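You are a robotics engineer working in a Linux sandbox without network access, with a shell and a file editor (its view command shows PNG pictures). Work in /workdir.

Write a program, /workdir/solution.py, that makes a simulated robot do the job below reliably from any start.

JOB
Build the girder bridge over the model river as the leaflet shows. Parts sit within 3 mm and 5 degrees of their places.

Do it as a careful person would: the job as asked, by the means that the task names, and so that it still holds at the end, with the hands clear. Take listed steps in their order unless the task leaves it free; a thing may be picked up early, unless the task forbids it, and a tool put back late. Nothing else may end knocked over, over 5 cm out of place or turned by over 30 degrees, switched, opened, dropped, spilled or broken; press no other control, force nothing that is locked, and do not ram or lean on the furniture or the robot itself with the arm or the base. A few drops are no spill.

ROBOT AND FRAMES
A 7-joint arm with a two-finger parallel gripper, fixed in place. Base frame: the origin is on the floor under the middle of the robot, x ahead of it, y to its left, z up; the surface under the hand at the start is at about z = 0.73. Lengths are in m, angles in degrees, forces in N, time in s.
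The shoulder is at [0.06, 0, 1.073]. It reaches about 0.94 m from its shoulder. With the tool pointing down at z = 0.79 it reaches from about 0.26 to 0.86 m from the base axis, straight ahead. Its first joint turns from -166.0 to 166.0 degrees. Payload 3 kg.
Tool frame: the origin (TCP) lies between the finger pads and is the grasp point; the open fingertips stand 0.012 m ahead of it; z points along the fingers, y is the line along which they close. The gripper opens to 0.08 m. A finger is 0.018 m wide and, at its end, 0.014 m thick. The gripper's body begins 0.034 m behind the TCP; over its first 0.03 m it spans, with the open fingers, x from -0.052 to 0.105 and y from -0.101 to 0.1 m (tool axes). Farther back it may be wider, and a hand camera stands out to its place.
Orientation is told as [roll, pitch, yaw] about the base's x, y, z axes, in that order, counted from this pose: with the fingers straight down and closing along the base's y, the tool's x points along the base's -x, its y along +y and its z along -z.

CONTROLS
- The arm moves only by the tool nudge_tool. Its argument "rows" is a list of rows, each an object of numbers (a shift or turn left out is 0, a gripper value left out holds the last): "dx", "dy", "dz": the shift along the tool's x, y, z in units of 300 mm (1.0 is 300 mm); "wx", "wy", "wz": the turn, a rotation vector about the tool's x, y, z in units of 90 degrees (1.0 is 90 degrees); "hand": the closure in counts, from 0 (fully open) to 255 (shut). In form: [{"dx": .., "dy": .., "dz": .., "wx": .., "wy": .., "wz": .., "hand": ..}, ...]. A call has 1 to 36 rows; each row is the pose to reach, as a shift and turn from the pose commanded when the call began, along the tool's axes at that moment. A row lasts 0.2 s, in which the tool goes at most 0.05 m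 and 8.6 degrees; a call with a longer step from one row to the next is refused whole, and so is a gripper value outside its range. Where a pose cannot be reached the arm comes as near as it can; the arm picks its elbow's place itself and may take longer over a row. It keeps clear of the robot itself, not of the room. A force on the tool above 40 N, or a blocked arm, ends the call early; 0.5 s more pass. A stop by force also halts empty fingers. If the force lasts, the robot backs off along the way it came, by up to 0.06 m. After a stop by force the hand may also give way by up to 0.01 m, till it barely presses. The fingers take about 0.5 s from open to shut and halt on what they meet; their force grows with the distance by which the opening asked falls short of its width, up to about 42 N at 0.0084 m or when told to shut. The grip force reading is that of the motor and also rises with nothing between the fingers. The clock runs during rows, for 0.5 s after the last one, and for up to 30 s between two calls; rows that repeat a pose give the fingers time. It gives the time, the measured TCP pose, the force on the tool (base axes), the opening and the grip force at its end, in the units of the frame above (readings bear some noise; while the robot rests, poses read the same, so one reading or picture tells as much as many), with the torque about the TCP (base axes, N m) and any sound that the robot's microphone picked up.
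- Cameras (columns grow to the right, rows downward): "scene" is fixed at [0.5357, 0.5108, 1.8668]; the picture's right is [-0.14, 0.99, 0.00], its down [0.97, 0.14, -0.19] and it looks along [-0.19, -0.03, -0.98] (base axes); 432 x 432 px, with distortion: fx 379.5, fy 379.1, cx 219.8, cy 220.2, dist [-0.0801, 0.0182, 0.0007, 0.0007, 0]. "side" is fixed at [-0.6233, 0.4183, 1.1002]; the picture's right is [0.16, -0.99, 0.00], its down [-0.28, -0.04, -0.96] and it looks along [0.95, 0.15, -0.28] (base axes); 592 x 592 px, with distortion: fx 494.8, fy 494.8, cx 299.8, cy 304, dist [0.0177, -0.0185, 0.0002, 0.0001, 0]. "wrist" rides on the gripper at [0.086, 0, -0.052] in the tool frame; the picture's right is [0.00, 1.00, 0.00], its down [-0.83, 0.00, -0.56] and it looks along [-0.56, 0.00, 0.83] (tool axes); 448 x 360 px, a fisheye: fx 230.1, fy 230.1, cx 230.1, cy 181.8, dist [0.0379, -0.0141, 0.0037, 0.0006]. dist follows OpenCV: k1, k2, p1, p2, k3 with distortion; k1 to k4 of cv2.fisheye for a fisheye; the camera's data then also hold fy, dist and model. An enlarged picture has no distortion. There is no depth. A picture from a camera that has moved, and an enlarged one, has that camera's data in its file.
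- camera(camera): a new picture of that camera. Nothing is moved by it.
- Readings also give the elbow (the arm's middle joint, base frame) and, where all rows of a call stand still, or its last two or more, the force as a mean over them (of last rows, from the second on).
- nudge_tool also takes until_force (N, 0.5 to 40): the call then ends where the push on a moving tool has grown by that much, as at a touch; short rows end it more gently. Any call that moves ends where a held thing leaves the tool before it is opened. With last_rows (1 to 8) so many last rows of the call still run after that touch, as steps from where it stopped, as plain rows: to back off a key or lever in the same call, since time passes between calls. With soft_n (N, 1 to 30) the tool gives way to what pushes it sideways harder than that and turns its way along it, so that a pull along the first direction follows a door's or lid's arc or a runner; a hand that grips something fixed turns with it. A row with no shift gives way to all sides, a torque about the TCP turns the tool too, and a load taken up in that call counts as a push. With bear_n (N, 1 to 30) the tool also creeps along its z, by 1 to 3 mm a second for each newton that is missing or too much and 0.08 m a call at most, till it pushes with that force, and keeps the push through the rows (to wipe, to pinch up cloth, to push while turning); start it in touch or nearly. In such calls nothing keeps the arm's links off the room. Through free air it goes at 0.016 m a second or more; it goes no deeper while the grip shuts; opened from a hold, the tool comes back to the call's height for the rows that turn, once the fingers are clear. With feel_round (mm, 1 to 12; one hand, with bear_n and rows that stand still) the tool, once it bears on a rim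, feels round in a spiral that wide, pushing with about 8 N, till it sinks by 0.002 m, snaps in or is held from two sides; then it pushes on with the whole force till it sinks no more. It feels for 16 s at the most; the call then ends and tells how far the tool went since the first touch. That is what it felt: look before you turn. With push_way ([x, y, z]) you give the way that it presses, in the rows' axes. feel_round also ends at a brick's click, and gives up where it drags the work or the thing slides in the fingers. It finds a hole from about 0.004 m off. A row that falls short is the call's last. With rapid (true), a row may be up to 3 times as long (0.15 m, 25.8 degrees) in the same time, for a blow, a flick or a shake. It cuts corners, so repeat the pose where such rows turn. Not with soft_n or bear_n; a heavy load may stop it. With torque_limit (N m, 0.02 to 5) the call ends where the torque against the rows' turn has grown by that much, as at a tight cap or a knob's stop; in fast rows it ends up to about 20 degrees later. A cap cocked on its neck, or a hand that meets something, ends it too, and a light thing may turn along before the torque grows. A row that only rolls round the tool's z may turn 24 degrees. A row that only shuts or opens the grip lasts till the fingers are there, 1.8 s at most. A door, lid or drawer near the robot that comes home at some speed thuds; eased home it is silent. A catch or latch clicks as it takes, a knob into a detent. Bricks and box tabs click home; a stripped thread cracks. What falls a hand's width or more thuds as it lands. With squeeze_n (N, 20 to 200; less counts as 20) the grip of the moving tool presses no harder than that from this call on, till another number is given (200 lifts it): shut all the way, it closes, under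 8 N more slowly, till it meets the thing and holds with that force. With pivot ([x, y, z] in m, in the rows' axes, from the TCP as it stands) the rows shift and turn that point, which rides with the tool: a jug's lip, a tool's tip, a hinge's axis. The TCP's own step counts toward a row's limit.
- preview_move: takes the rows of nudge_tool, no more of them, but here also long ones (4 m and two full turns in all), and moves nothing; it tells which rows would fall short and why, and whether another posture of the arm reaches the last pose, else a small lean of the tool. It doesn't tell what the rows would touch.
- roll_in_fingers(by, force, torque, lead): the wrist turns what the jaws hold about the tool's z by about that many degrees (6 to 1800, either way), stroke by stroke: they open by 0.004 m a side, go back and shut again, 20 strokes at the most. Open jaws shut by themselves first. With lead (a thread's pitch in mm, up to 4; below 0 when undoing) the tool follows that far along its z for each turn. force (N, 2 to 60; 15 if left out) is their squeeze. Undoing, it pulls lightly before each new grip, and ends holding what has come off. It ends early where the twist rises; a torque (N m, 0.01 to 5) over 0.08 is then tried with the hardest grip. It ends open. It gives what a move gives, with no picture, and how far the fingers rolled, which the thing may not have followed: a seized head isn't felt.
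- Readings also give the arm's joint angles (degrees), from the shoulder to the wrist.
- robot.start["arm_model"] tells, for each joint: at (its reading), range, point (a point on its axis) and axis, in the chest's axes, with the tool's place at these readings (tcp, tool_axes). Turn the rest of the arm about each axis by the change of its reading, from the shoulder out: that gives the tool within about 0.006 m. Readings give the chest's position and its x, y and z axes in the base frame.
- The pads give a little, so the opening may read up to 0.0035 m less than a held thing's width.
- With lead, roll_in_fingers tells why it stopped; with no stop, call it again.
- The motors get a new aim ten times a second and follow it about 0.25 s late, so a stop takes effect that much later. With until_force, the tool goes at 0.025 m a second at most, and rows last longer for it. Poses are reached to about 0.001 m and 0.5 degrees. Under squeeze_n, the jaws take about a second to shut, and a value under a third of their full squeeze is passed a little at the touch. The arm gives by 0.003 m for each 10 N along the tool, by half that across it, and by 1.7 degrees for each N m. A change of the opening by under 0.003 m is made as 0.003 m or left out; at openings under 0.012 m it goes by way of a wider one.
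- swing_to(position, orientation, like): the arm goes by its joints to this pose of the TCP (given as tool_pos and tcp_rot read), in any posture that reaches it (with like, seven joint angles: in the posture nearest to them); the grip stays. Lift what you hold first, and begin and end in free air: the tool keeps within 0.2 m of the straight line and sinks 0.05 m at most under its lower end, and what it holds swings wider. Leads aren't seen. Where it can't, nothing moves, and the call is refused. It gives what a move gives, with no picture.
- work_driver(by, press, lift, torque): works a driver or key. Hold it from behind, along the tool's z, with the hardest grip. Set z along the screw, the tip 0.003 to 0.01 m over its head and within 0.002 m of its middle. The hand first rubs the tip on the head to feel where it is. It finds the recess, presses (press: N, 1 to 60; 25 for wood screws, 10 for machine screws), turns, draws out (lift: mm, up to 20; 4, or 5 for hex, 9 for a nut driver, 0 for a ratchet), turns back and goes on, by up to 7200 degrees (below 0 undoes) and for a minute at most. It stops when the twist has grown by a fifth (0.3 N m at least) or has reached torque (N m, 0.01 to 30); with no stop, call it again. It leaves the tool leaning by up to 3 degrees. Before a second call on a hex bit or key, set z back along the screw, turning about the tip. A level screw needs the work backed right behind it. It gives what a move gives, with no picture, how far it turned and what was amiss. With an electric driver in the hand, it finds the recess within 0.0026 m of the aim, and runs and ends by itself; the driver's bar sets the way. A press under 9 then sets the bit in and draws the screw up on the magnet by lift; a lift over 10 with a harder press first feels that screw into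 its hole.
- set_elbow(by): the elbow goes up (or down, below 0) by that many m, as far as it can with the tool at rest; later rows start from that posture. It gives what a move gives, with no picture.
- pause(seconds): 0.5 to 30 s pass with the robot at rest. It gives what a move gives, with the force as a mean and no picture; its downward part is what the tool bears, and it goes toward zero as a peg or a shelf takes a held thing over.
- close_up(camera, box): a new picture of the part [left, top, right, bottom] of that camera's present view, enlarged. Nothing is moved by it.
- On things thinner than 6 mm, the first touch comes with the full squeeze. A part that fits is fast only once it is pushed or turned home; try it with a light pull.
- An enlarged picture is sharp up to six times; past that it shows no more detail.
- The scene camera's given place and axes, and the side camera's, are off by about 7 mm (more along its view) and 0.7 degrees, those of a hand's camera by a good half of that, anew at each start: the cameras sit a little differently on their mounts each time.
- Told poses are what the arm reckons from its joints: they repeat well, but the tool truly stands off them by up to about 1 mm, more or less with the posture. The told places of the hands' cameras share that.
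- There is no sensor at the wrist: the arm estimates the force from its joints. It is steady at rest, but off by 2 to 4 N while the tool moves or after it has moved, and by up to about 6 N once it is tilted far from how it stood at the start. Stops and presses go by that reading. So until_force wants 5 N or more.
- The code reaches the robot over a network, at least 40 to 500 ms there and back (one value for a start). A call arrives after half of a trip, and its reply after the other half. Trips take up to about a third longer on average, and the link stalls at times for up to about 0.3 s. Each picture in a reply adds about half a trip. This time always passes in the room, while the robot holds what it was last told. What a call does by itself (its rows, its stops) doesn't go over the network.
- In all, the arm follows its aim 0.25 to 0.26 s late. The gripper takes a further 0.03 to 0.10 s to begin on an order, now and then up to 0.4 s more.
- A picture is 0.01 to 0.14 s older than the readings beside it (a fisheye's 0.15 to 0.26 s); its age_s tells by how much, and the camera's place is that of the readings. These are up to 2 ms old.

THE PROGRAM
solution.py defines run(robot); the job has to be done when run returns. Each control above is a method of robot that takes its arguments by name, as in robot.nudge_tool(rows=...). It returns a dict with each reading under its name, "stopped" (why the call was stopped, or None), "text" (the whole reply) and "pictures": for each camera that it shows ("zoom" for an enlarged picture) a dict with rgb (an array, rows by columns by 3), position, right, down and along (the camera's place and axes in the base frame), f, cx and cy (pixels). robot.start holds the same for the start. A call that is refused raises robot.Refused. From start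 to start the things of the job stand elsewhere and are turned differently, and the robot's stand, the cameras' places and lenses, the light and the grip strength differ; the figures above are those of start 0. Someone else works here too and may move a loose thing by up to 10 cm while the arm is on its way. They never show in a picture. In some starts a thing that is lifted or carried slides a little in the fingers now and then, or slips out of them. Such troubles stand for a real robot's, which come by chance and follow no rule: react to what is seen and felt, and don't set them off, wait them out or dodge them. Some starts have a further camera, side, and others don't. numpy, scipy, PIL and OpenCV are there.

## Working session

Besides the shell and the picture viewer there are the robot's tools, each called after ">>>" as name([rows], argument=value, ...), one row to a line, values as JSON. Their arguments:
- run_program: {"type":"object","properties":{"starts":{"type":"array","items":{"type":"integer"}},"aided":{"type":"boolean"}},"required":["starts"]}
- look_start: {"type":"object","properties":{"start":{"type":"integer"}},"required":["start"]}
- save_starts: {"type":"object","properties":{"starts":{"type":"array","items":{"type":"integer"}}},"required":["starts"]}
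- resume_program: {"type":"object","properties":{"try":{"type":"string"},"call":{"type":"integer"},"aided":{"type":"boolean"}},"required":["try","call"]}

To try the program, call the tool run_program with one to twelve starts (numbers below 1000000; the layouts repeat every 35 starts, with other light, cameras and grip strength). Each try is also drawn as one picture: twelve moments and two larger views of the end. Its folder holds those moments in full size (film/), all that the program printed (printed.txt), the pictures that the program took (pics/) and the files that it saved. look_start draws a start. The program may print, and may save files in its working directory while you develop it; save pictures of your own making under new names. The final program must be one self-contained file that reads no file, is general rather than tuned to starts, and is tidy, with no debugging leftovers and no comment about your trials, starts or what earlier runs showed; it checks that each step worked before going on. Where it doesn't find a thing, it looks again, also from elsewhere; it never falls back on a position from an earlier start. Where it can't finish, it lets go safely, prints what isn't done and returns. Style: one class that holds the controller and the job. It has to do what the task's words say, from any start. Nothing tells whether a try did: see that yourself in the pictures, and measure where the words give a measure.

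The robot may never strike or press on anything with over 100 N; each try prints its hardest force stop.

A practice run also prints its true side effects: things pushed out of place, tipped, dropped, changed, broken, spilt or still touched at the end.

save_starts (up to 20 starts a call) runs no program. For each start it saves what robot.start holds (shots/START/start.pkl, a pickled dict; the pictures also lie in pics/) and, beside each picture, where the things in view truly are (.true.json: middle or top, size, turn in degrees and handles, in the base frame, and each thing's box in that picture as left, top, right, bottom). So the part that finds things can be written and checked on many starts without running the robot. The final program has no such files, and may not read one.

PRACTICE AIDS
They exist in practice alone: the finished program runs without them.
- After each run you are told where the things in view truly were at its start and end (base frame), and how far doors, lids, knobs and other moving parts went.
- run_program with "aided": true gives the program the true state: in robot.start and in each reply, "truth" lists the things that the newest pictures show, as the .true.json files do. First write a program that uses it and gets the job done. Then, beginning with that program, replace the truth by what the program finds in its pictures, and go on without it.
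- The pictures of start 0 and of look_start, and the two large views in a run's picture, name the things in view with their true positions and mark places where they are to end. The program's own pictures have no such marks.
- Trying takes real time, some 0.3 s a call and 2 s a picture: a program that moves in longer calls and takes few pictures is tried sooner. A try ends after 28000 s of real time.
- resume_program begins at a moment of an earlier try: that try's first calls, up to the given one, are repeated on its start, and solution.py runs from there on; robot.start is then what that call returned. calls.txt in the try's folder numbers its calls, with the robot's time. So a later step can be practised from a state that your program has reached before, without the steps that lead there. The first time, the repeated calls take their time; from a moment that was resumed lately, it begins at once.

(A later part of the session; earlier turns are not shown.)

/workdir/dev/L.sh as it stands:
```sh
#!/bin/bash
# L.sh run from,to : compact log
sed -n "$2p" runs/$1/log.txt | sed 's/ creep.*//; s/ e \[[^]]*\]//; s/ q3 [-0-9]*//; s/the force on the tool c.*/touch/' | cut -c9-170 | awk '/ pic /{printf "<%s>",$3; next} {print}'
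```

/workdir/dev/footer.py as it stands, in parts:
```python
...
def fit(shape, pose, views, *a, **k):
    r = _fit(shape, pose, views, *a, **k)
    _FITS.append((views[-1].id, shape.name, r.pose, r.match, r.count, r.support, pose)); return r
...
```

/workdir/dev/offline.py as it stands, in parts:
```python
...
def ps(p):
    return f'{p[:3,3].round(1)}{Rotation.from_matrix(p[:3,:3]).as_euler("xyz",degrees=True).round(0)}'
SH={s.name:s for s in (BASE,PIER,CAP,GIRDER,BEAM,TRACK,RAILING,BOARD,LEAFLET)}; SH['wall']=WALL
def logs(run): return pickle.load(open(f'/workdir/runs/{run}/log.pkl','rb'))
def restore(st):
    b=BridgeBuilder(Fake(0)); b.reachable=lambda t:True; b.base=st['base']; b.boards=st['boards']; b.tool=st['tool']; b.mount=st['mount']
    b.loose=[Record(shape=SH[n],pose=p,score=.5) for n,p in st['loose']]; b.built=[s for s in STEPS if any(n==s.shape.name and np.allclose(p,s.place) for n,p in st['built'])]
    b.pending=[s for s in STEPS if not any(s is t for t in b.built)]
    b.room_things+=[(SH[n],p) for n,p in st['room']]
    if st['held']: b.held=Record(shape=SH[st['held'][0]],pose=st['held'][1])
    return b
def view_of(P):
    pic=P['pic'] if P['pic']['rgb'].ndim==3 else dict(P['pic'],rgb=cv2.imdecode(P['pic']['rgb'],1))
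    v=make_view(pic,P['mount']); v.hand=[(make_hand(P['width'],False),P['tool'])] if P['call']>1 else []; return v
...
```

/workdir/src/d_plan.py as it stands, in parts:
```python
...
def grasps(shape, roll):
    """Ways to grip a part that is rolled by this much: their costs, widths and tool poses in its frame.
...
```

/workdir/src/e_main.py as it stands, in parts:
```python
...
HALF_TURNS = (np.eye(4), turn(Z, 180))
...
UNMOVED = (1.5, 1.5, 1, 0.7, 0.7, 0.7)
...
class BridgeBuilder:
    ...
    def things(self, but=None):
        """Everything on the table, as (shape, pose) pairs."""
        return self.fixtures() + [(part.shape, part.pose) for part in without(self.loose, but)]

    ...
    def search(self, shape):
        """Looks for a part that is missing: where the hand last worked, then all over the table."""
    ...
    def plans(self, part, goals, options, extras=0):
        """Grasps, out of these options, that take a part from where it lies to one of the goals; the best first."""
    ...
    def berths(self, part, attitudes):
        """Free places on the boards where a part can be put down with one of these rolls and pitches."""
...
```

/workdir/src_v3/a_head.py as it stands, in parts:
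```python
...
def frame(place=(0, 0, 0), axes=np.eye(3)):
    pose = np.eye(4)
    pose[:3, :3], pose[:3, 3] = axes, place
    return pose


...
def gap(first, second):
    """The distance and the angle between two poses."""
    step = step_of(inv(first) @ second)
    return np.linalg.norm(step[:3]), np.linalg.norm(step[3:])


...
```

```bash
cd /workdir; dev/L.sh 023_start209 140,166; cat > tmp/r2.py <<'EOF'
import sys; sys.path.insert(0,'/workdir/dev')
from offline import *
P,F=logs(sys.argv[1])
for i in map(int,sys.argv[2:]):
    k=next(k for k in range(i,len(P)) if 'state' in P[k])
    b=restore(P[k]['state']); b.opening=80; b.joints=np.zeros(7)
    step=b.pending[0]
    part=[p for p in b.loose if p.shape is step.shape][0]; print(k,ps(part.pose))
    goals=[b.base@step.place@h for h in HALF_TURNS]
    t0=time.time(); berths=b.berths(part,[(0,90),(0,-90)]); lying=part.pose
    for part.pose in berths:
        c=min((p.cost for p in b.plans(part,goals,grasps(part.shape,0))),default=np.inf); pose=part.pose; part.pose=lying
        pl=b.plans(part,[pose],grasps(part.shape,90))
        print(ps(pose),round(c,1), pl and (round(pl[0].cost,1),ps(pl[0].grasp)))
    print(time.time()-t0)
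EOF
python tmp/r2.py 023_start209 38
```

```text
  plan 11.15 grasp [28 8.1 23][-90 0 180] open 59.1 clear
  #104 nudge 24 [] t=259.6 [262.4 633.9 876.8] [16.0, 11.3, 173.7] F [2 0 -1] w 59.0 q [42 6 84 -18 70 -88] 
  #105 nudge 9 [] t=262.0 [230.6 635.9 841.6] [27.9, 0.3, -136.6] F [2 0 1] w 59.0 q [46 12 83 -32 72 -126] 
<29>  #107 nudge 8 [] t=264.6 [261.1 607.4 817.6] [0.2, 0.6, -136.2] F [1 2 -1] w 59.0 q [38 20 106 -20 39 -139] 
<30>  locate pier 1.0 [-0.4 -0.4 0.9 -0.3 0 0.5] [296.3 611 754.6][89.7 -0.1 -136.3] m=0.68/0.35 n=357
  #109 nudge 2 [] t=266.1 [261.8 608.1 807.3] [0.1, 0.0, -136.2] F [0 1 1] w 59.0 q [40 20 105 -20 38 -139] 
  #110 nudge 5 ['until'] t=268.6 [261 608.8 762.9] [0.1, 0.0, -136.2] F [0 1 0] w 59.0 q [45 18 103 -22 35 -138] 
  #111 nudge 2 ['squee'] t=269.9 [261.7 609.2 762.9] [0.2, 0.2, -136.2] F [2 0 1] w 46.2 q [45 18 103 -23 35 -138] 
  #112 nudge 4 [] t=271.4 [262.3 608.8 784.6] [0.2, 0.0, -136.2] F [-1 0 -1] w 46.2 q [42 19 104 -22 37 -138] 
== set_down 1
  #113 nudge 5 [] t=273.0 [261.9 608.8 792.6] [0.2, 0.0, -136.6] F [1 1 -2] w 46.2 q [41 18 105 -20 37 -139] 
  #114 nudge 2 ['until'] t=274.2 [262.2 607.7 779.4] [0.3, 0.4, -136.6] F [0 0 -1] w 46.2 q [43 18 104 -21 36 -138] 
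  #115 nudge 3 ['until'] t=275.9 [262.6 607.1 762.8] [0.3, 0.4, -136.6] F [0 1 1] w 46.0 q [45 17 104 -22 34 -138] stopped in row 3: touch
  #116 nudge 2 [] t=277.2 [262.1 608 762.7] [0.3, 0.4, -136.6] F [1 2 0] w 65.9 q [45 17 104 -22 34 -138] 
  #117 nudge 5 [] t=278.9 [262.6 606.9 818] [0.3, 0.5, -136.6] F [-1 1 1] w 65.9 q [38 20 106 -20 39 -139] 
== rescan 1
  #119 nudge 24 [] t=284.7 [284.2 572 994.9] [0.2, -0.9, 68.6] F [0 -1 -1] w 80.0 q [15 0 110 0 54 0] 
  #120 nudge 1 [] t=285.6 [281.7 571.4 993.8] [0.2, -0.9, 68.6] F [0 1 2] w 80.0 q [15 0 111 0 53 0] 
<31>  #123 nudge 13 [] t=289.3 [357.8 618.8 990.5] [0.0, 21.1, 8.5] F [-1 0 0] w 80.0 q [38 -6 74 20 83 45] 
<32>  base [0.1 0.2 -0.3 0 0 0] m=0.71
  misfit pier 0.65 [0.3 0 1.7 -0.7 -0.7 0.2] [440.4 580.3 746.8][-0.7 -0.7 50.5] m=0.63/0.29 n=358
  misfit pier nan [-19 -0.6 2.3 0 0.9 1.6] [559.3 456.4 747.4][0 0.9 51.8] m=0.65/0.00 n=9
== complete pier 1
38 [297.6 610.4 754.8][  90.   -0. -137.]
[259.7 649.5 777.9][ -96.   90. -143.] 11.5 []
[251.1 630.4 777.9][-141.   90. -143.] 8.1 []
[258.6 610.9 777.9][ 174.   90. -143.] inf []
[277.7 602.3 777.9][ 129.   90. -143.] inf []
[297.2 609.7 777.9][  84.   90. -143.] 9.0 []
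[305.8 628.8 777.9][  39.   90. -143.] 4.9 []
[298.4 648.4 777.8][  -6.   90. -143.] inf []
[279.3 657.  777.9][ -51.   90. -143.] inf []
[ 90.9 682.8 778. ][ -96.   90. -143.] 15.8 []
[ 82.3 663.7 778. ][-141.   90. -143.] 6.0 []
[ 89.8 644.1 778.1][ 174.   90. -143.] inf []
[128.4 643.  778. ][  84.   90. -143.] inf []
[137.  662.1 778. ][  39.   90. -143.] 3.0 []
[129.6 681.6 778. ][  -6.   90. -143.] 14.8 []
[110.5 690.2 778. ][ -51.   90. -143.] inf []
[127.3 717.1 778. ][ -96.   90. -143.] inf []
[297.2 609.7 777.9][-84. -90.  37.] 9.0 []
[305.8 628.8 777.9][-39. -90.  37.] 4.9 []
[298.4 648.4 777.8][  6. -90.  37.] inf (np.float64(11.3), '[ 0.  18.6 23. ][100.   0. -35.]')
[279.3 657.  777.9][ 51. -90.  37.] inf (np.float64(6.7), '[ 0.  13.6 23. ][ 90.   0. -35.]')
[259.7 649.5 777.9][ 96. -90.  37.] 11.5 []
[251.1 630.4 777.9][141. -90.  37.] 8.1 []
[258.6 610.9 777.9][-174.  -90.   37.] inf (np.float64(10.8), '[28.  13.6 23. ][-90.   0. 145.]')
[277.7 602.3 777.9][-129.  -90.   37.] inf (np.float64(11.2), '[28.  13.5 23. ][ 85.   0. -30.]')
[128.4 643.  778. ][-84. -90.  37.] inf []
[137.  662.1 778. ][-39. -90.  37.] 3.0 []
[129.6 681.6 778. ][  6. -90.  37.] 14.8 []
[110.5 690.2 778. ][ 51. -90.  37.] inf (np.float64(4.9), '[ 0.  13.5 23. ][ 90.   0. -30.]')
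[ 90.9 682.8 778. ][ 96. -90.  37.] 15.8 []
[ 82.3 663.7 778. ][141. -90.  37.] 6.0 []
[ 89.8 644.1 778.1][-174.  -90.   37.] inf (np.float64(14.2), '[28.  16.1 23. ][-100.    0.  140.]')
[164.8 677.3 778. ][-84. -90.  37.] inf []
6.927084445953369
```

```bash
cd /workdir; dev/L.sh 023_start209 68,113; echo; dev/L.sh 023_start189 305,345
```

```text
  plan 11.07 grasp [-28 8.1 23][90 0 0] open 59.1 clear
  #49 nudge 14 [] t=97.6 [122.8 736.5 835.4] [29.6, 0.1, 43.1] F [0 0 1] w 59.0 q [46 16 94 29 26 12] 
<17>  #51 nudge 8 [] t=100.1 [90.9 766.7 818.2] [2.3, 0.0, 43.6] F [0 0 0] w 59.0 q [58 -5 67 7 54 40] 
<18>  locate pier 1.0 [-0.5 -0.6 -0.7 0.9 0.3 -0.2] [86.4 732.9 745.5][88.9 0.3 -136.3] m=0.72/0.33 n=310
  #53 nudge 2 [] t=101.6 [90.6 769.2 799.3] [0.3, 0.0, 43.6] F [0 2 0] w 59.0 q [61 -5 63 6 56 42] 
  #54 nudge 5 ['until'] t=104.1 [90.8 769.3 753.9] [-0.1, 0.0, 43.6] F [0 0 0] w 59.0 q [67 -5 59 6 54 42] 
  #55 nudge 2 ['squee'] t=105.8 [90.7 769.1 753.6] [-0.1, 0.0, 44.0] F [0 -1 1] w 46.2 q [67 -5 59 6 54 42] 
  #56 nudge 4 [] t=107.3 [90.5 769.8 775.4] [-0.1, 0.0, 44.0] F [2 0 1] w 46.2 q [64 -5 61 5 55 42] 
== set_down 1
  #57 nudge 12 [] t=110.4 [302.6 644.5 793.6] [1.4, -0.1, 43.3] F [0 1 0] w 46.2 q [46 -7 93 9 41 20] 
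  #58 nudge 2 ['until'] t=111.6 [301.4 646.1 780.5] [1.9, 0.3, 43.8] F [1 0 -1] w 46.2 q [48 -6 92 10 40 19] 
  #59 nudge 4 ['until'] t=113.4 [302.3 645.2 762.3] [1.9, 0.3, 43.8] F [-1 -2 1] w 46.2 q [50 -6 92 10 39 19] stopped in row 4: touch
  #60 nudge 2 [] t=114.7 [302.3 645.2 762.3] [1.9, 0.3, 43.8] F [-1 0 0] w 66.1 q [50 -6 92 10 39 19] 
  #61 nudge 5 [] t=116.4 [303.5 644.3 817.8] [1.9, 0.1, 43.7] F [0 1 0] w 66.1 q [43 -6 94 9 43 20] 
== rescan 1
  #63 nudge 10 [] t=119.5 [282.4 571.8 993.3] [0.2, -1.1, 68.7] F [0 1 0] w 80.0 q [15 -3 111 1 53 -1] 
<19>  #66 nudge 13 [] t=123.1 [357 619.7 990.7] [-0.5, 20.9, 8.6] F [0 -2 0] w 80.0 q [38 -9 73 21 84 45] 
<20>  base [-0.2 1.2 -0.4 0.2 -0.1 0.2] m=0.70
  misfit pier 0.64 [0.3 0.1 1.7 -0.6 -0.7 0.2] [440.6 580.2 746.7][-0.6 -0.7 50.4] m=0.63/0.30 n=357
  misfit pier nan [-18.4 -0.8 2.3 0 0.7 2.2] [559.9 456.5 747.3][0 0.7 52.4] m=0.65/0.00 n=10
== complete pier 1
  plan 10.86 grasp [-28 8.1 23][90 0 0] open 59.1 clear
  #69 nudge 12 [] t=153.8 [271.6 676.4 841.6] [-27.8, -0.2, 43.3] F [1 2 1] w 59.0 q [56 -13 67 -12 74 39] 
<21>  #71 nudge 8 [] t=156.3 [301.2 645.1 817.4] [-0.2, -0.2, 43.6] F [1 2 1] w 59.0 q [43 -4 93 4 43 24] 
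<22>  locate pier 1.0 [0.2 0.1 0.4 -1 0.2 0.1] [296.3 609.5 754.5][89.1 0.2 -136.5] m=0.47/0.10 n=357
  #73 nudge 2 [] t=157.8 [300.9 645.9 807.6] [-0.2, -0.3, 43.1] F [0 1 -1] w 59.0 q [44 -4 93 4 43 24] 
  #74 nudge 5 ['until'] t=159.9 [300.1 646.4 782.4] [0.0, 0.2, 43.7] F [0 0 1] w 58.8 q [48 -4 92 4 41 24] stopped in row 4: touch
!! pick the fingers met something beside the pier []
== recover 1
  #75 nudge 2 [] t=161.2 [300 646.3 782.3] [0.0, 0.2, 43.7] F [1 1 1] w 65.9 q [48 -4 92 4 41 24] 
  #76 nudge 7 [] t=163.3 [300.6 645.5 910.8] [-0.1, 0.3, 43.7] F [0 0 -1] w 65.9 q [35 -4 93 3 53 24] 
== rescan 1
  #78 nudge 8 [] t=166.1 [281.7 571 993.9] [0.2, -1.5, 68.4] F [0 2 -2] w 80.0 q [15 0 111 0 52 0] 
<23>  #81 nudge 13 [] t=169.9 [356.9 619.1 990.5] [-0.3, 21.4, 8.8] F [0 1 0] w 80.0 q [38 -6 73 20 84 45] 
<24>  base [-0.2 -0.1 0.1 0 0 0] m=0.70
  misfit pier 0.75 [-0.2 0.4 1.9 -0.4 -0.3 0.1] [439.8 580.1 747.1][-0.4 -0.3 50.3] m=0.63/0.29 n=345
  misfit pier nan [-19 -0.6 2.3 0 0.9 1.5] [559.2 456.2 747.5][0 0.9 51.8] m=0.63/0.00 n=9
  loose pier [276.9 659.6 755.1][89.5 -0.1 -140.1] 0.65

<67>  base [0.2 -0.2 -0.9 0 0 -0.2] m=0.67
  misfit cross beam 0.15 [0.3 0 0.3 -0.3 0.2 0] [465.7 472.8 821.3][-0.2 0.2 -36.7] m=0.75/0.38 n=406
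== complete cross beam 9
  plan 0.19 grasp [0 0 13.5][180 0 180] open 26.0 direct
  #224 nudge 20 [] t=342.2 [58.1 715.5 831.5] [-28.2, 0.2, -116.0] F [-1 1 0] w 25.6 q [61 51 94 -27 35 -150] 
  #225 set_e 0 ['by'] t=343.9 [58.3 716.2 832.3] [-28.4, 0.2, -116.1] F [-2 1 0] w 25.6 q [46 20 95 23 34 -179] 
  #226 nudge 2 [] t=344.8 [56 713.1 829.8] [-28.2, 0.2, -116.0] F [-2 1 -1] w 25.6 q [45 20 95 23 33 -179] 
<68>  #228 nudge 8 [] t=347.1 [19 732.6 817.4] [-0.4, 0.4, -115.8] F [-1 0 -1] w 25.6 q [51 1 79 0 49 -151] 
<69>  locate cross beam 1.0 [-1.8 0.1 0.1 -0.5 -0.3 0.3] [21.1 734.5 737.8][-0.7 0 -115.7] m=0.45/0.09 n=427
  #230 nudge 2 [] t=348.5 [19.4 735.1 797.5] [-0.1, 0.0, -115.8] F [0 0 0] w 25.6 q [54 -1 77 1 49 -152] 
  #231 nudge 5 ['until'] t=350.9 [19.4 735.5 751.3] [-0.1, 0.0, -115.3] F [0 1 0] w 25.6 q [59 0 74 0 46 -152] 
  #232 nudge 2 ['squee'] t=352.1 [19.5 735.5 751.2] [-0.1, 0.0, -115.3] F [0 1 0] w 0.0 q [59 0 74 0 46 -152] 
!! pick the fingers did not close on the cross beam []
== recover 9
  #233 nudge 9 [] t=354.5 [19.8 734.5 911.5] [-0.1, 0.0, -115.3] F [-1 0 -1] w 0.0 q [43 0 78 0 59 -152] 
== rescan 9
  #235 nudge 24 [] t=360.4 [20.8 692.9 995.4] [-0.1, -1.1, 92.9] F [0 0 -1] w 80.0 q [32 -28 89 16 62 -9] 
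  #236 nudge 1 [] t=361.1 [24 692.5 993.6] [-0.1, -1.0, 93.0] F [-1 0 0] w 80.0 q [32 -28 89 16 62 -9] 
<70>  #239 nudge 18 [] t=365.5 [-38.2 720.1 991.2] [-0.2, 20.5, -166.9] F [0 1 -1] w 80.0 q [37 -17 80 -12 64 -87] 
<71>  loose cross beam [78.3 723.6 738.1][-0.3 -0.1 61] 0.74
== complete cross beam 9
  plan 0.19 grasp [0 0 13.5][180 0 0] open 26.0 direct
  #242 nudge 13 [] t=388.5 [118.3 702.4 841.1] [-27.5, 0.1, -118.5] F [-2 2 0] w 26.2 q [43 18 97 25 36 -182] 
<72>  #244 nudge 8 [] t=390.8 [75.8 725.1 817.8] [0.1, 0.2, -119.1] F [-1 1 -1] w 26.2 q [49 -2 82 2 49 -153] 
<73>  locate cross beam 1.0 [-0.1 -0.7 0.8 0.8 -0.1 0] [78.9 723.2 738.9][0.5 -0.2 61] m=0.79/0.41 n=426
  #246 nudge 2 [] t=392.1 [77.8 723.1 797.1] [-0.2, -0.3, -119.1] F [-2 1 0] w 26.2 q [51 -2 82 2 47 -154] 
  #247 nudge 5 ['until'] t=394.5 [77 724.2 752.7] [0.1, 0.0, -118.9] F [-1 1 1] w 26.2 q [57 -2 79 3 44 -154] 
  #248 nudge 2 ['squee'] t=395.6 [76.8 724.2 752.9] [0.0, 0.0, -118.8] F [-1 2 1] w 11.5 q [57 -2 79 3 44 -154] 
  #249 nudge 4 [] t=397.0 [76.3 724.1 774.5] [0.1, -0.1, -118.8] F [-1 2 -1] w 11.5 q [54 -2 80 2 46 -154] 
  #250 nudge 19 [] t=401.4 [427.1 423 863.6] [-0.2, -0.3, 143.6] F [-2 1 0] w 11.5 q [23 -28 125 19 36 -108] 
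<74>  hold [-0.2 0 0 0.2 -0.1 -0.5] m=0.78/0.25 n=301
  base [0.4 -0.9 1 0 0 0.1] m=0.66
  #252 nudge 2 ['until'] t=403.8 [426.3 424.4 852.9] [0.2, 0.1, 142.7] F [-1 0 -1] w 11.5 q [25 -29 124 20 35 -108] 
```

```bash
cd /workdir; dev/L.sh 023_start194 455,620
```

```text
  #328 nudge 5 ['until'] t=587.4 [268.1 637.2 769.4] [0.0, 0.1, 149.2] F [0 0 2] w 19.3 q [46 5 97 -6 37 -73] 
  #329 nudge 2 ['squee'] t=588.6 [268 637 769.2] [0.0, 0.1, 149.2] F [0 0 2] w 5.0 q [46 5 97 -6 37 -73] 
  #330 nudge 4 [] t=590.1 [267.9 637.1 790.9] [0.0, 0.1, 149.2] F [1 -1 0] w 5.0 q [44 6 98 -6 39 -73] 
  #331 nudge 22 [] t=591.6 [278.9 601.4 810.5] [-0.5, -0.1, 136.1] F [1 0 2] w 0.0 q [37 2 107 -2 36 -64] stopped in row 5: the held thing left the tool; the comm
!! go the railing has slipped from the fingers []
== recover 11
  #332 nudge 6 [] t=593.5 [278.1 600.5 912.3] [-0.5, -0.1, 136.1] F [1 0 2] w 0.0 q [26 4 107 -2 46 -64] 
== rescan 11
  #334 nudge 13 [] t=597.3 [265.1 563.2 994.4] [-0.2, -1.1, 70.1] F [2 0 2] w 80.0 q [13 -3 114 1 52 0] 
<95>  #337 nudge 13 [] t=601.1 [339.2 611.4 990.7] [-0.1, 21.2, 9.7] F [0 1 0] w 80.0 q [35 -10 79 22 82 43] 
<96>  base [-0.1 -1.2 -0.6 0.1 0 -0.2] m=0.69
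  misfit track nan [-0.3 0.4 -0.3 -1.1 -0.9 0.2] [373.3 388.7 829][-1 -0.9 31.7] m=0.70/0.00 n=15
  misfit railing nan [0 0 0 0 0 0] [397.3 350.1 830.3][0.1 0 31.5] m=0.00/0.00 n=0
  loose railing [233.2 655.2 753.2][106.7 0 -31] 0.7
== complete railing 11
  plan 1.27 grasp [-42 0 30][180 0 180] open 19.0 direct
  #340 nudge 22 [] t=611.7 [657.2 189.5 843.9] [27.4, -0.3, -29.9] F [2 -1 2] w 19.1 q [30 -16 117 68 27 -10] 
<97>  #342 nudge 8 [] t=614.3 [676.3 224.7 823] [-0.9, -0.1, -29.8] F [1 -1 2] w 19.1 q [44 -33 100 31 46 31] 
  #343 set_e 0 ['by'] t=615.6 [676.6 223.9 823] [-0.9, -0.2, -29.9] F [1 0 2] w 19.1 q [40 -17 102 15 42 41] 
<98>  locate railing 1.0 [-0.2 0.9 0.2 -0.2 -0.1 0] [712.7 203.5 738.6][-0.9 -0.2 -29.9] m=0.67/0.22 n=926
  #345 nudge 2 [] t=617.4 [676.6 225 813.1] [0.1, -0.1, -29.9] F [1 -1 2] w 19.1 q [40 -16 102 16 40 40] 
  #346 nudge 5 ['until'] t=619.9 [676.1 224.3 768.7] [0.0, -0.1, -30.4] F [2 0 2] w 19.1 q [46 -15 100 18 36 40] 
  #347 nudge 2 ['squee'] t=621.1 [676.1 224.4 768.7] [0.0, -0.1, -30.3] F [1 0 2] w 5.0 q [46 -15 100 18 36 39] 
  #348 nudge 4 [] t=622.6 [676.2 224.2 790.7] [0.0, -0.1, -30.4] F [2 0 -1] w 5.0 q [43 -15 101 17 38 40] 
  #349 nudge 15 [] t=626.3 [361.6 327.2 897.4] [0.2, 0.2, 31.6] F [1 0 0] w 5.0 q [1 -3 148 1 32 15] 
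<99><100>  hold [-0.2 0 -0.8 -0.9 0.2 0] m=0.66/0.19 n=332
  base [0.4 1.2 0.3 0 0 0.2] m=0.65
  #352 nudge 3 ['until'] t=630.2 [362.1 328.2 874.4] [-0.7, -0.3, 31.6] F [2 0 3] w 5.0 q [4 -2 148 -1 28 17] 
<101><102>  hold [-0.4 0 1.3 -0.1 0.5 0] m=0.63/0.18 n=334
  base [0.1 -0.2 0.2 0 0 0] m=0.64
  #355 nudge 1 ['until'] t=633.2 [360.9 328.9 875.5] [-1.1, -0.5, 31.6] F [3 0 1] w 5.0 q [4 -2 148 -2 28 18] 
<103><104>  hold [0 0 -0.1 0.1 0 0] m=0.64/0.18 n=334
  base [0.3 0.1 -0.1 0 0 0.1] m=0.64
  #358 nudge 2 [] t=636.8 [360.7 327.8 874.2] [-0.9, -0.9, 31.6] F [2 1 1] w 5.0 q [4 -2 149 -2 27 18] 
  #359 nudge 2 ['until'] t=637.9 [360.9 328.7 862.5] [-0.9, -0.9, 31.6] F [2 0 2] w 5.0 q [6 -2 148 -2 25 18] 
  #360 nudge 2 [] t=639.2 [360.9 328.6 862.5] [-0.9, -0.9, 31.6] F [2 0 2] w 25.0 q [6 -2 148 -2 25 18] 
  #361 nudge 5 [] t=640.9 [360.3 328.6 917.5] [-0.9, -1.0, 31.6] F [1 1 1] w 25.0 q [-3 -2 148 -2 34 18] 
<105>  #363 nudge 8 [] t=643.4 [338.9 362.9 936.8] [-28.5, -0.9, 31.6] F [0 -1 1] w 25.0 q [4 6 135 -30 59 49] 
<106>  base [-0.4 -0.1 -0.2 -0.1 0 -0.1] m=0.63
  misfit railing 0.36 [-0.7 -0.1 0.7 -0.6 0 -0.2] [396.3 350.8 831.3][-0.6 -0.1 31.4] m=0.67/0.21 n=1040
== complete railing 12
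  plan 18.36 grasp [0 13.4 24][85 0 -30] open 35.0 berth
  #366 nudge 24 [] t=658.1 [264.2 635.4 830.3] [14.5, -28.5, 158.2] F [1 0 0] w 35.1 q [54 33 83 1 66 -96] 
  #367 nudge 1 [] t=659.0 [262.9 638.1 831.7] [13.9, -28.4, 158.5] F [1 0 1] w 35.1 q [54 33 83 1 66 -96] 
  #368 set_e 0 ['by'] t=660.3 [262.9 638.1 832] [13.9, -28.4, 158.5] F [1 0 1] w 35.1 q [49 14 82 18 67 -106] 
<107>  #370 nudge 8 [] t=662.9 [236.8 607.6 826] [-14.4, -28.7, 158.5] F [3 1 2] w 35.1 q [36 27 116 39 21 -124] 
<108>  locate railing 1.0 [0.4 0.9 0.4 4 -0.2 0.1] [233.2 654.4 753.9][110.7 0 -31.2] m=0.69/0.35 n=1475
  #372 nudge 2 [] t=664.8 [234.8 611 796.7] [-18.2, -27.7, 160.2] F [2 1 2] w 35.1 q [41 29 116 43 14 -131] 
  #373 nudge 5 ['until'] t=667.6 [221.1 630.6 761.5] [-18.6, -27.6, 160.5] F [2 0 1] w 35.1 q [48 29 111 42 10 -131] stopped in row 5: touch
!! pick the fingers met something beside the railing []
== recover 12
  #374 nudge 2 [] t=669.1 [221.5 630.6 762] [-18.5, -27.6, 160.5] F [2 1 3] w 41.8 q [47 29 111 42 11 -131] 
  #375 nudge 9 [] t=671.5 [198.6 588.5 923.6] [-18.6, -27.7, 160.4] F [2 1 0] w 42.0 q [19 33 127 44 22 -122] 
== rescan 12
  #377 nudge 16 [] t=675.8 [223.3 616.1 994.8] [0.1, -0.8, 75.1] F [2 0 0] w 80.0 q [19 4 105 -2 56 1] 
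<109>  #380 nudge 13 [] t=679.6 [293.4 670.9 990.3] [-0.1, 20.8, 15.1] F [0 0 1] w 80.0 q [44 -2 64 18 86 48] 
<110>== complete railing 12
  plan 19.60 grasp [14 13.4 24][80 0 -30] open 35.0 berth
  #383 nudge 24 [] t=691.4 [274.8 631.2 832.5] [15.0, -28.3, 160.3] F [1 1 1] w 35.5 q [52 25 80 6 69 -102] 
<111>  #385 nudge 8 [] t=693.9 [248.6 600.1 825.4] [-12.6, -27.8, 159.8] F [0 1 2] w 35.5 q [38 35 117 22 21 -114] 
  #386 set_e 0 ['by'] t=695.4 [247.6 600.8 825.5] [-12.7, -27.9, 159.9] F [2 2 1] w 35.5 q [33 12 114 48 29 -131] 
<112>  locate railing 1.0 [1.2 0.6 -0.1 1.1 -0.1 0.2] [232.9 652.3 754.8][111.1 0 -31.2] m=0.66/0.32 n=1444
  #388 nudge 2 [] t=697.3 [246.9 605.1 796.2] [-14.1, -27.6, 160.6] F [1 1 1] w 35.5 q [38 14 113 50 25 -134] 
  #389 nudge 5 ['until'] t=699.8 [230.8 623.5 759.5] [-14.1, -27.6, 160.6] F [2 0 2] w 35.5 q [44 16 108 50 22 -134] 
  #390 nudge 2 ['squee'] t=700.8 [231.5 624.7 763] [-14.3, -27.7, 160.6] F [1 2 2] w 0.0 q [44 15 108 51 22 -135] stopped in row 1: the force on the tool passed i
!! pick the fingers did not close on the railing []
== recover 12
  #391 nudge 8 [] t=703.1 [215.8 593.5 917.9] [-14.3, -27.7, 160.5] F [2 1 1] w 0.0 q [19 12 121 46 32 -124] 
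== rescan 12
  #393 nudge 16 [] t=707.6 [220.4 615.3 994.7] [0.0, -1.2, 75.4] F [1 0 0] w 80.0 q [19 -10 105 4 55 -2] 
<113>  #396 nudge 13 [] t=711.4 [292.8 668.6 990.5] [-0.5, 20.9, 15.1] F [0 1 2] w 80.0 q [44 -14 64 25 88 44] 
<114>  loose railing [227 644.3 743.1][91.2 0 -31.1] 0.72
== complete railing 12
  plan 16.27 grasp [0 13.4 24][90 0 -30] open 42.0 berth
  #399 nudge 24 [] t=722.9 [269 644.6 840.4] [26.8, -30.2, 149.3] F [1 0 0] w 42.0 q [58 12 66 20 85 -98] 
<115>  #401 nudge 8 [] t=725.4 [238.5 609.5 819.5] [-1.6, -29.8, 149.6] F [1 1 2] w 42.0 q [37 18 110 35 34 -112] 
<116>  locate railing 1.0 [0.2 -1.8 0.4 -0.2 -0.1 0.1] [227 643.8 741.3][91 -0.1 -31.2] m=0.66/0.34 n=1515
  #403 nudge 2 [] t=727.4 [234.9 612.3 793.8] [0.1, -29.8, 148.8] F [2 1 1] w 42.0 q [40 16 108 36 34 -112] 
  #404 nudge 5 ['until'] t=729.9 [214.9 625 753.4] [0.1, -29.8, 148.8] F [1 0 1] w 42.0 q [46 17 105 36 30 -112] 
  #405 nudge 2 ['squee'] t=731.1 [215 624.9 753.3] [0.1, -29.8, 148.8] F [1 0 1] w 26.9 q [46 17 105 36 30 -112] 
  #406 nudge 4 [] t=732.6 [215.1 624.4 775.6] [0.1, -29.8, 148.8] F [2 1 0] w 26.9 q [43 18 106 35 31 -111] 
== set_down 12
  #407 nudge 24 [] t=738.1 [213.6 482.3 874.9] [0.1, 60.3, 14.1] F [1 0 2] w 26.7 q [36 -4 104 39 93 26] 
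  #408 nudge 1 [] t=739.0 [213.3 479.6 876] [0.3, 60.2, 14.2] F [1 1 0] w 26.7 q [35 -4 104 39 93 26] 
<117>  hold [-1.8 -0.2 2.3 0.3 -0.2 -0.1] m=0.49/0.08 n=603
  #410 nudge 2 ['until'] t=741.4 [214.8 480.8 858.9] [-0.4, 59.9, 13.1] F [0 0 2] w 26.7 q [37 -5 104 39 92 25] 
  #411 nudge 2 ['until'] t=743.1 [214.1 480.9 842.3] [-0.5, 60.7, 13.1] F [1 1 2] w 26.7 q [39 -5 103 40 91 24] stopped in row 2: touch
  #412 nudge 2 [] t=744.4 [214.1 480.9 842.3] [-0.5, 60.7, 13.1] F [1 1 1] w 46.6 q [39 -5 103 40 91 24] 
  #413 nudge 5 [] t=746.0 [260.7 492.4 869.1] [-0.5, 60.6, 13.1] F [0 1 1] w 46.6 q [42 -5 94 38 98 26] 
== complete railing 12
  plan 4.17 grasp [28 0 32.9][180 30 0] open 19.0 direct
  #415 nudge 21 [] t=751.5 [147.3 531.3 919.1] [-27.6, 48.1, 104.1] F [1 -1 1] w 18.7 q [32 2 100 -36 92 -9] 
<118>  #417 nudge 9 [] t=754.3 [187 533.6 895.2] [1.3, 60.3, 105.0] F [0 -1 -1] w 18.7 q [51 0 72 -19 115 -18] 
<119>  locate railing 1.0 [-0.5 -0.3 -0.9 0.4 0.4 -0.6] [205.5 453.4 840.2][73.9 -89.8 -149.6] m=0.57/0.15 n=884
  #419 nudge 2 [] t=756.1 [188.7 523.5 891.1] [-0.3, 60.3, 103.7] F [0 -1 1] w 18.7 q [49 -1 76 -18 113 -18] 
  #420 nudge 5 ['until'] t=758.6 [197.9 485.7 868.3] [-0.2, 60.3, 103.7] F [-2 0 0] w 18.7 q [44 -1 88 -19 105 -17] 
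  #421 nudge 2 ['squee'] t=759.8 [198.5 485.9 867.3] [-0.7, 60.1, 103.6] F [-1 -1 2] w 5.0 q [44 -1 88 -19 105 -16] 
  #422 nudge 4 [] t=761.3 [198.4 485.6 889.7] [-0.7, 60.1, 103.6] F [0 -1 -1] w 5.0 q [42 -1 89 -19 106 -17] 
  #423 nudge 23 [] t=766.6 [373.7 442.1 899.7] [0.0, -29.7, -148.5] F [0 -1 0] w 5.0 q [29 20 104 1 76 -159] 
<120><121>  hold [-0.8 0 1.2 0.3 1.2 0.2] m=0.79/0.11 n=148
  base [-0.6 -0.9 0.3 0 0.1 -0.1] m=0.56
  #426 nudge 3 ['until'] t=770.2 [374.2 443.3 877.6] [0.4, -31.3, -148.7] F [1 1 2] w 5.0 q [32 19 103 1 76 -158] 
<122><123>  hold [-0.4 0 1.1 -0.1 0.5 0.1] m=0.83/0.12 n=152
  base [0 -0.1 0.6 0 0 -0.1] m=0.53
  #429 nudge 1 ['until'] t=773.3 [375.6 443.5 879.8] [-0.2, -31.6, -147.9] F [0 -1 1] w 5.0 q [32 20 102 1 76 -159] 
<124><125>  hold [-0.2 0 0.7 -0.1 0.5 0] m=0.83/0.12 n=152
  base [0.6 0 -0.2 0 0 0] m=0.54
  #432 nudge 2 [] t=776.7 [376.5 443.9 878.1] [0.1, -32.0, -148.6] F [0 1 1] w 5.0 q [33 18 102 2 77 -159] 
  #433 nudge 2 ['until'] t=777.9 [376.4 443.9 866.2] [0.1, -31.9, -148.6] F [0 -1 2] w 5.0 q [34 18 102 1 76 -159] 
  #434 nudge 2 [] t=779.1 [376.4 443.9 866.2] [0.1, -32.0, -148.6] F [0 -1 2] w 25.0 q [34 18 102 1 76 -159] 
  #435 nudge 5 [] t=781.6 [400.8 459.8 913.7] [0.1, -31.8, -148.6] F [0 0 0] w 25.0 q [34 18 94 1 84 -159] 
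<126>  #437 nudge 8 [] t=784.9 [389.1 499 929.5] [28.4, -31.6, -148.7] F [0 0 0] w 25.0 q [46 15 72 -19 105 -152] 
<127>  base [0 0.2 -0.4 0.1 -0.1 0] m=0.60
  misfit railing 0.17 [-0.5 0 0.2 0.1 0.1 -0.1] [349.8 427.1 831.2][0.1 0 31.3] m=0.67/0.18 n=931
  #440 nudge 24 [] t=795.3 [352.3 369.5 988.7] [-0.6, 2.4, 65.3] F [0 0 1] w 79.8 q [-6 4 138 -1 50 -13] 
  #441 nudge 4 [] t=796.8 [348 356.7 995] [0.0, -0.8, 51.1] F [1 0 1] w 79.8 q [-10 0 142 0 47 0] 
<128>  #444 nudge 8 [] t=799.6 [413.8 435.7 990.8] [0.2, 20.8, 51.2] F [0 0 1] w 79.8 q [19 0 102 0 80 0] 
<129>  base [-0.5 0.7 -0.1 -0.1 0.1 0.2] m=0.63
  misfit track 0.32 [-0.1 0.1 -0.5 0.4 -0.3 0.2] [372.9 389.5 829.4][0.4 -0.3 31.8] m=0.73/0.36 n=1435
  misfit railing 1.02 [-0.3 -0.1 2.8 -0.7 0.4 -0.2] [396.3 350.9 833.8][-0.8 0.4 31.4] m=0.67/0.23 n=991
  #446 nudge 9 [] t=807.1 [375.8 385.6 943.7] [-28.2, 0.0, 31.4] F [0 0 0] w 79.8 q [9 -2 127 -28 61 45] 
<130>  #448 nudge 8 [] t=809.7 [396.9 351 924.6] [0.1, 0.0, 31.6] F [2 -1 2] w 79.8 q [3 -4 139 0 38 14] 
<131>  base [0.1 0.3 -0.1 0 0 -0.1] m=0.63
  misfit railing 0.12 [0 -0.1 0.2 -0.3 -0.1 -0.1] [396.6 351.3 831][-0.3 -0.1 31.5] m=0.69/0.20 n=957
  misfit railing 0.46 [-0.3 -0.6 1.1 0 0 -0.2] [349.4 427.4 831.9][0 0 31.4] m=0.67/0.24 n=1132
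  #450 nudge 2 [] t=815.9 [396.9 350.9 924.6] [0.1, 0.1, 31.6] F [2 -1 2] w 79.8 q [3 -4 139 0 38 14] 
  #451 nudge 1 [] t=816.8 [396.9 350.9 924.6] [0.1, 0.1, 31.6] F [2 -1 2] w 79.8 q [3 -4 139 0 38 14] 
end
```

```bash
cd /workdir; cat > tmp/s1.py <<'EOF'
import re,glob,collections
rows=[]
for f in sorted(glob.glob('/workdir/runs/0[12]*/log.txt')):
    if int(f.split('/')[-2][:3])<15: continue
    L=open(f).read().split('\n')
    for i,l in enumerate(L):
        m=re.search(r'locate (pier|cap|girder|cross beam|track|railing) (\S+) .*m=(\S+)/(\S+) n=(\d+)',l)
        if m:
            nxt=' '.join(x[8:60] for x in L[i+1:i+7] if '!!' in x)
            rows.append((float(m[3]),float(m[4]),m[1],m[2],int(m[5]),f.split('/')[-2],i,nxt))
rows.sort()
print(len(rows))
for r in rows[:45]: print(r)
EOF
python tmp/s1.py
```

```text
447
(0.04, -0.03, 'cross beam', 'False', 294, '021_start143', 446, '!! approach the cross beam is not where it was [0.03')
(0.08, 0.09, 'pier', 'False', 367, '015_start114', 70, '!! approach the pier is not where it was [0.07, 0.08')
(0.1, 0.16, 'cross beam', 'False', 72, '015_start108', 369, '!! approach the cross beam is not where it was [0.02')
(0.12, -0.02, 'railing', 'False', 990, '021_start140', 689, '!! approach the railing is not where it was [0.12, 0')
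(0.21, 0.19, 'cross beam', 'False', 56, '015_start108', 332, '!! approach the cross beam is not where it was [0.07')
(0.22, 0.19, 'cap', 'False', 727, '015_start114', 194, '!! approach the cap is not where it was [0.19, 0.18,')
(0.26, 0.0, 'railing', 'False', 863, '021_start140', 549, '!! approach the railing is not where it was [0.26, 0')
(0.3, 0.46, 'cap', 'False', 224, '015_start109', 194, '!! approach the cap is not where it was [0.27, 0.47,')
(0.32, 0.02, 'railing', 'False', 1030, '016_start116', 69, '!! pick the fingers did not close on the railing []')
(0.41, 0.06, 'cross beam', 'True', 293, '021_start143', 533, '!! pick the fingers met something beside the cross b')
(0.43, 0.07, 'railing', 'True', 958, '021_start140', 711, '')
(0.45, 0.09, 'cross beam', '1.0', 427, '023_start189', 315, '!! pick the fingers did not close on the cross beam ')
(0.45, 0.09, 'pier', 'True', 296, '017_start140', 79, '!! pick the fingers did not close on the pier []')
(0.45, 0.1, 'cross beam', 'True', 426, '017_start124', 340, '!! pick the fingers did not close on the cross beam ')
(0.46, 0.47, 'cap', 'True', 182, '015_start109', 233, '!! pick the fingers did not close on the cap []')
(0.46, 0.53, 'track', 'True', 1329, '015_start109', 597, '!! approach there is no way to grip the track [0.61,')
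(0.46, 0.53, 'track', 'True', 1335, '015_start109', 713, '!! approach there is no way to grip the track [0.62,')
(0.47, 0.1, 'pier', '1.0', 357, '023_start209', 97, '!! pick the fingers met something beside the pier []')
(0.47, 0.36, 'cap', 'True', 198, '015_start109', 188, '')
(0.47, 0.53, 'track', 'True', 1333, '015_start109', 632, '!! approach there is no way to grip the track [0.61,')
(0.48, 0.44, 'girder', 'True', 647, '015_start114', 265, '')
(0.49, 0.14, 'cross beam', 'True', 409, '017_start136', 633, '')
(0.49, 0.41, 'track', 'True', 1401, '015_start109', 668, '!! go the track has slipped from the fingers []')
(0.5, 0.14, 'cross beam', 'True', 396, '017_start136', 737, '')
(0.5, 0.16, 'cap', '1.0', 807, '023_start175', 150, '')
(0.5, 0.55, 'track', 'True', 1332, '015_start109', 591, '')
(0.5, 0.59, 'track', 'True', 1325, '015_start116', 350, '!! approach there is no way to grip the track [0.67,')
(0.51, 0.09, 'railing', 'True', 771, '021_start140', 668, '')
(0.51, 0.56, 'track', 'True', 1333, '015_start109', 707, '')
(0.51, 0.57, 'track', 'True', 1333, '015_start109', 626, '')
(0.52, 0.14, 'railing', 'True', 952, '021_start140', 570, '')
(0.52, 0.23, 'cap', '1.0', 802, '023_start202', 155, '')
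(0.52, 0.41, 'cap', 'True', 220, '015_start109', 161, '')
(0.52, 0.43, 'cap', 'True', 190, '015_start109', 155, '')
(0.52, 0.57, 'track', 'True', 1297, '015_start109', 661, '')
(0.53, 0.19, 'cap', '1.0', 793, '023_start175', 157, '')
(0.53, 0.21, 'cap', 'True', 804, '021_start167', 179, '')
(0.53, 0.4, 'cap', 'True', 201, '015_start109', 215, '')
(0.53, 0.51, 'cap', 'True', 802, '015_start109', 110, '')
(0.54, 0.25, 'cap', '1.0', 802, '023_start202', 187, '')
(0.54, 0.52, 'cap', 'True', 804, '015_start114', 211, '')
(0.54, 0.57, 'track', 'True', 1324, '015_start109', 585, '')
(0.55, 0.17, 'cap', '1.0', 806, '023_start189', 135, '')
(0.55, 0.17, 'cross beam', 'True', 403, '017_start136', 836, '!! pick the fingers met something beside the cross b')
(0.55, 0.21, 'cap', '1.0', 772, '023_start175', 216, '')
```

```bash
cd /workdir; cat > tmp/s2.py <<'EOF'
import sys; sys.path.insert(0,'/workdir/dev')
from offline import *
import re,glob
rows=[]
for f in sorted(glob.glob('/workdir/runs/02[13]*/log.txt')):
    run=f.split('/')[-2]; P,_=logs(run); pic=0
    for l in open(f):
        m=re.search(r' pic (\d+)',l)
        if m: pic=int(m[1])
        m=re.search(r'locate (pier|cap|girder|cross beam|track|railing) (\S+) \[.*?\] \[(.*?)\]\[(.*?)\] m=(\S+)/(\S+) n=(\d+)',l)
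        if m:
            pose=frame(np.array(m[3].split(),float),Rotation.from_euler('xyz',np.array(m[4].split(),float),degrees=True).as_matrix())
            b=restore(P[pic]['state']); others=[t for t in b.things() if gap(t[1],pose)[0]>5]
            r=[fit(SH[m[1]],pose,[view_of(P[k])],UNMOVED,0.5,others=others) for k in (pic-1,pic)]
            rows.append((round(r[1].match,2),round(r[0].match,2),r[1].count,float(m[5]),m[1],m[2],run,pic))
rows.sort()
for r in rows[:25]: print(*r)
EOF
python tmp/s2.py
```

```text
0.02 0.06 103 0.04 cross beam False 021_start143 93
0.06 0.79 186 0.45 cross beam 1.0 023_start189 69
0.14 0.71 148 0.47 pier 1.0 023_start209 22
0.16 0.54 141 0.41 cross beam True 021_start143 113
0.19 0.15 252 0.12 railing False 021_start140 161
0.55 0.66 261 0.61 girder 1.0 023_start175 61
0.56 0.52 364 0.53 cap 1.0 023_start175 35
0.57 0.49 192 0.52 railing True 021_start140 131
0.58 0.18 195 0.26 railing False 021_start140 127
0.58 0.46 378 0.5 cap 1.0 023_start175 33
0.58 0.53 377 0.54 cap 1.0 023_start202 40
0.58 0.63 354 0.6 girder 1.0 023_start175 55
0.59 0.52 375 0.56 cap 1.0 023_start175 49
0.59 0.59 374 0.59 cap 1.0 023_start202 32
0.59 0.65 175 0.62 pier 1.0 023_start196 12
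0.59 0.74 298 0.68 girder True 021_start140 49
0.6 0.47 375 0.53 cap True 021_start167 39
0.6 0.47 377 0.52 cap 1.0 023_start202 34
0.6 0.67 353 0.61 girder 1.0 023_start189 44
0.61 0.71 334 0.66 girder True 021_start167 57
0.62 0.53 365 0.55 cap 1.0 023_start175 47
0.62 0.54 438 0.57 railing 1.0 023_start202 92
0.62 0.56 374 0.59 cap True 021_start167 45
0.62 0.59 172 0.63 cross beam True 021_start143 120
0.62 0.6 377 0.58 cap True 021_start143 43
```

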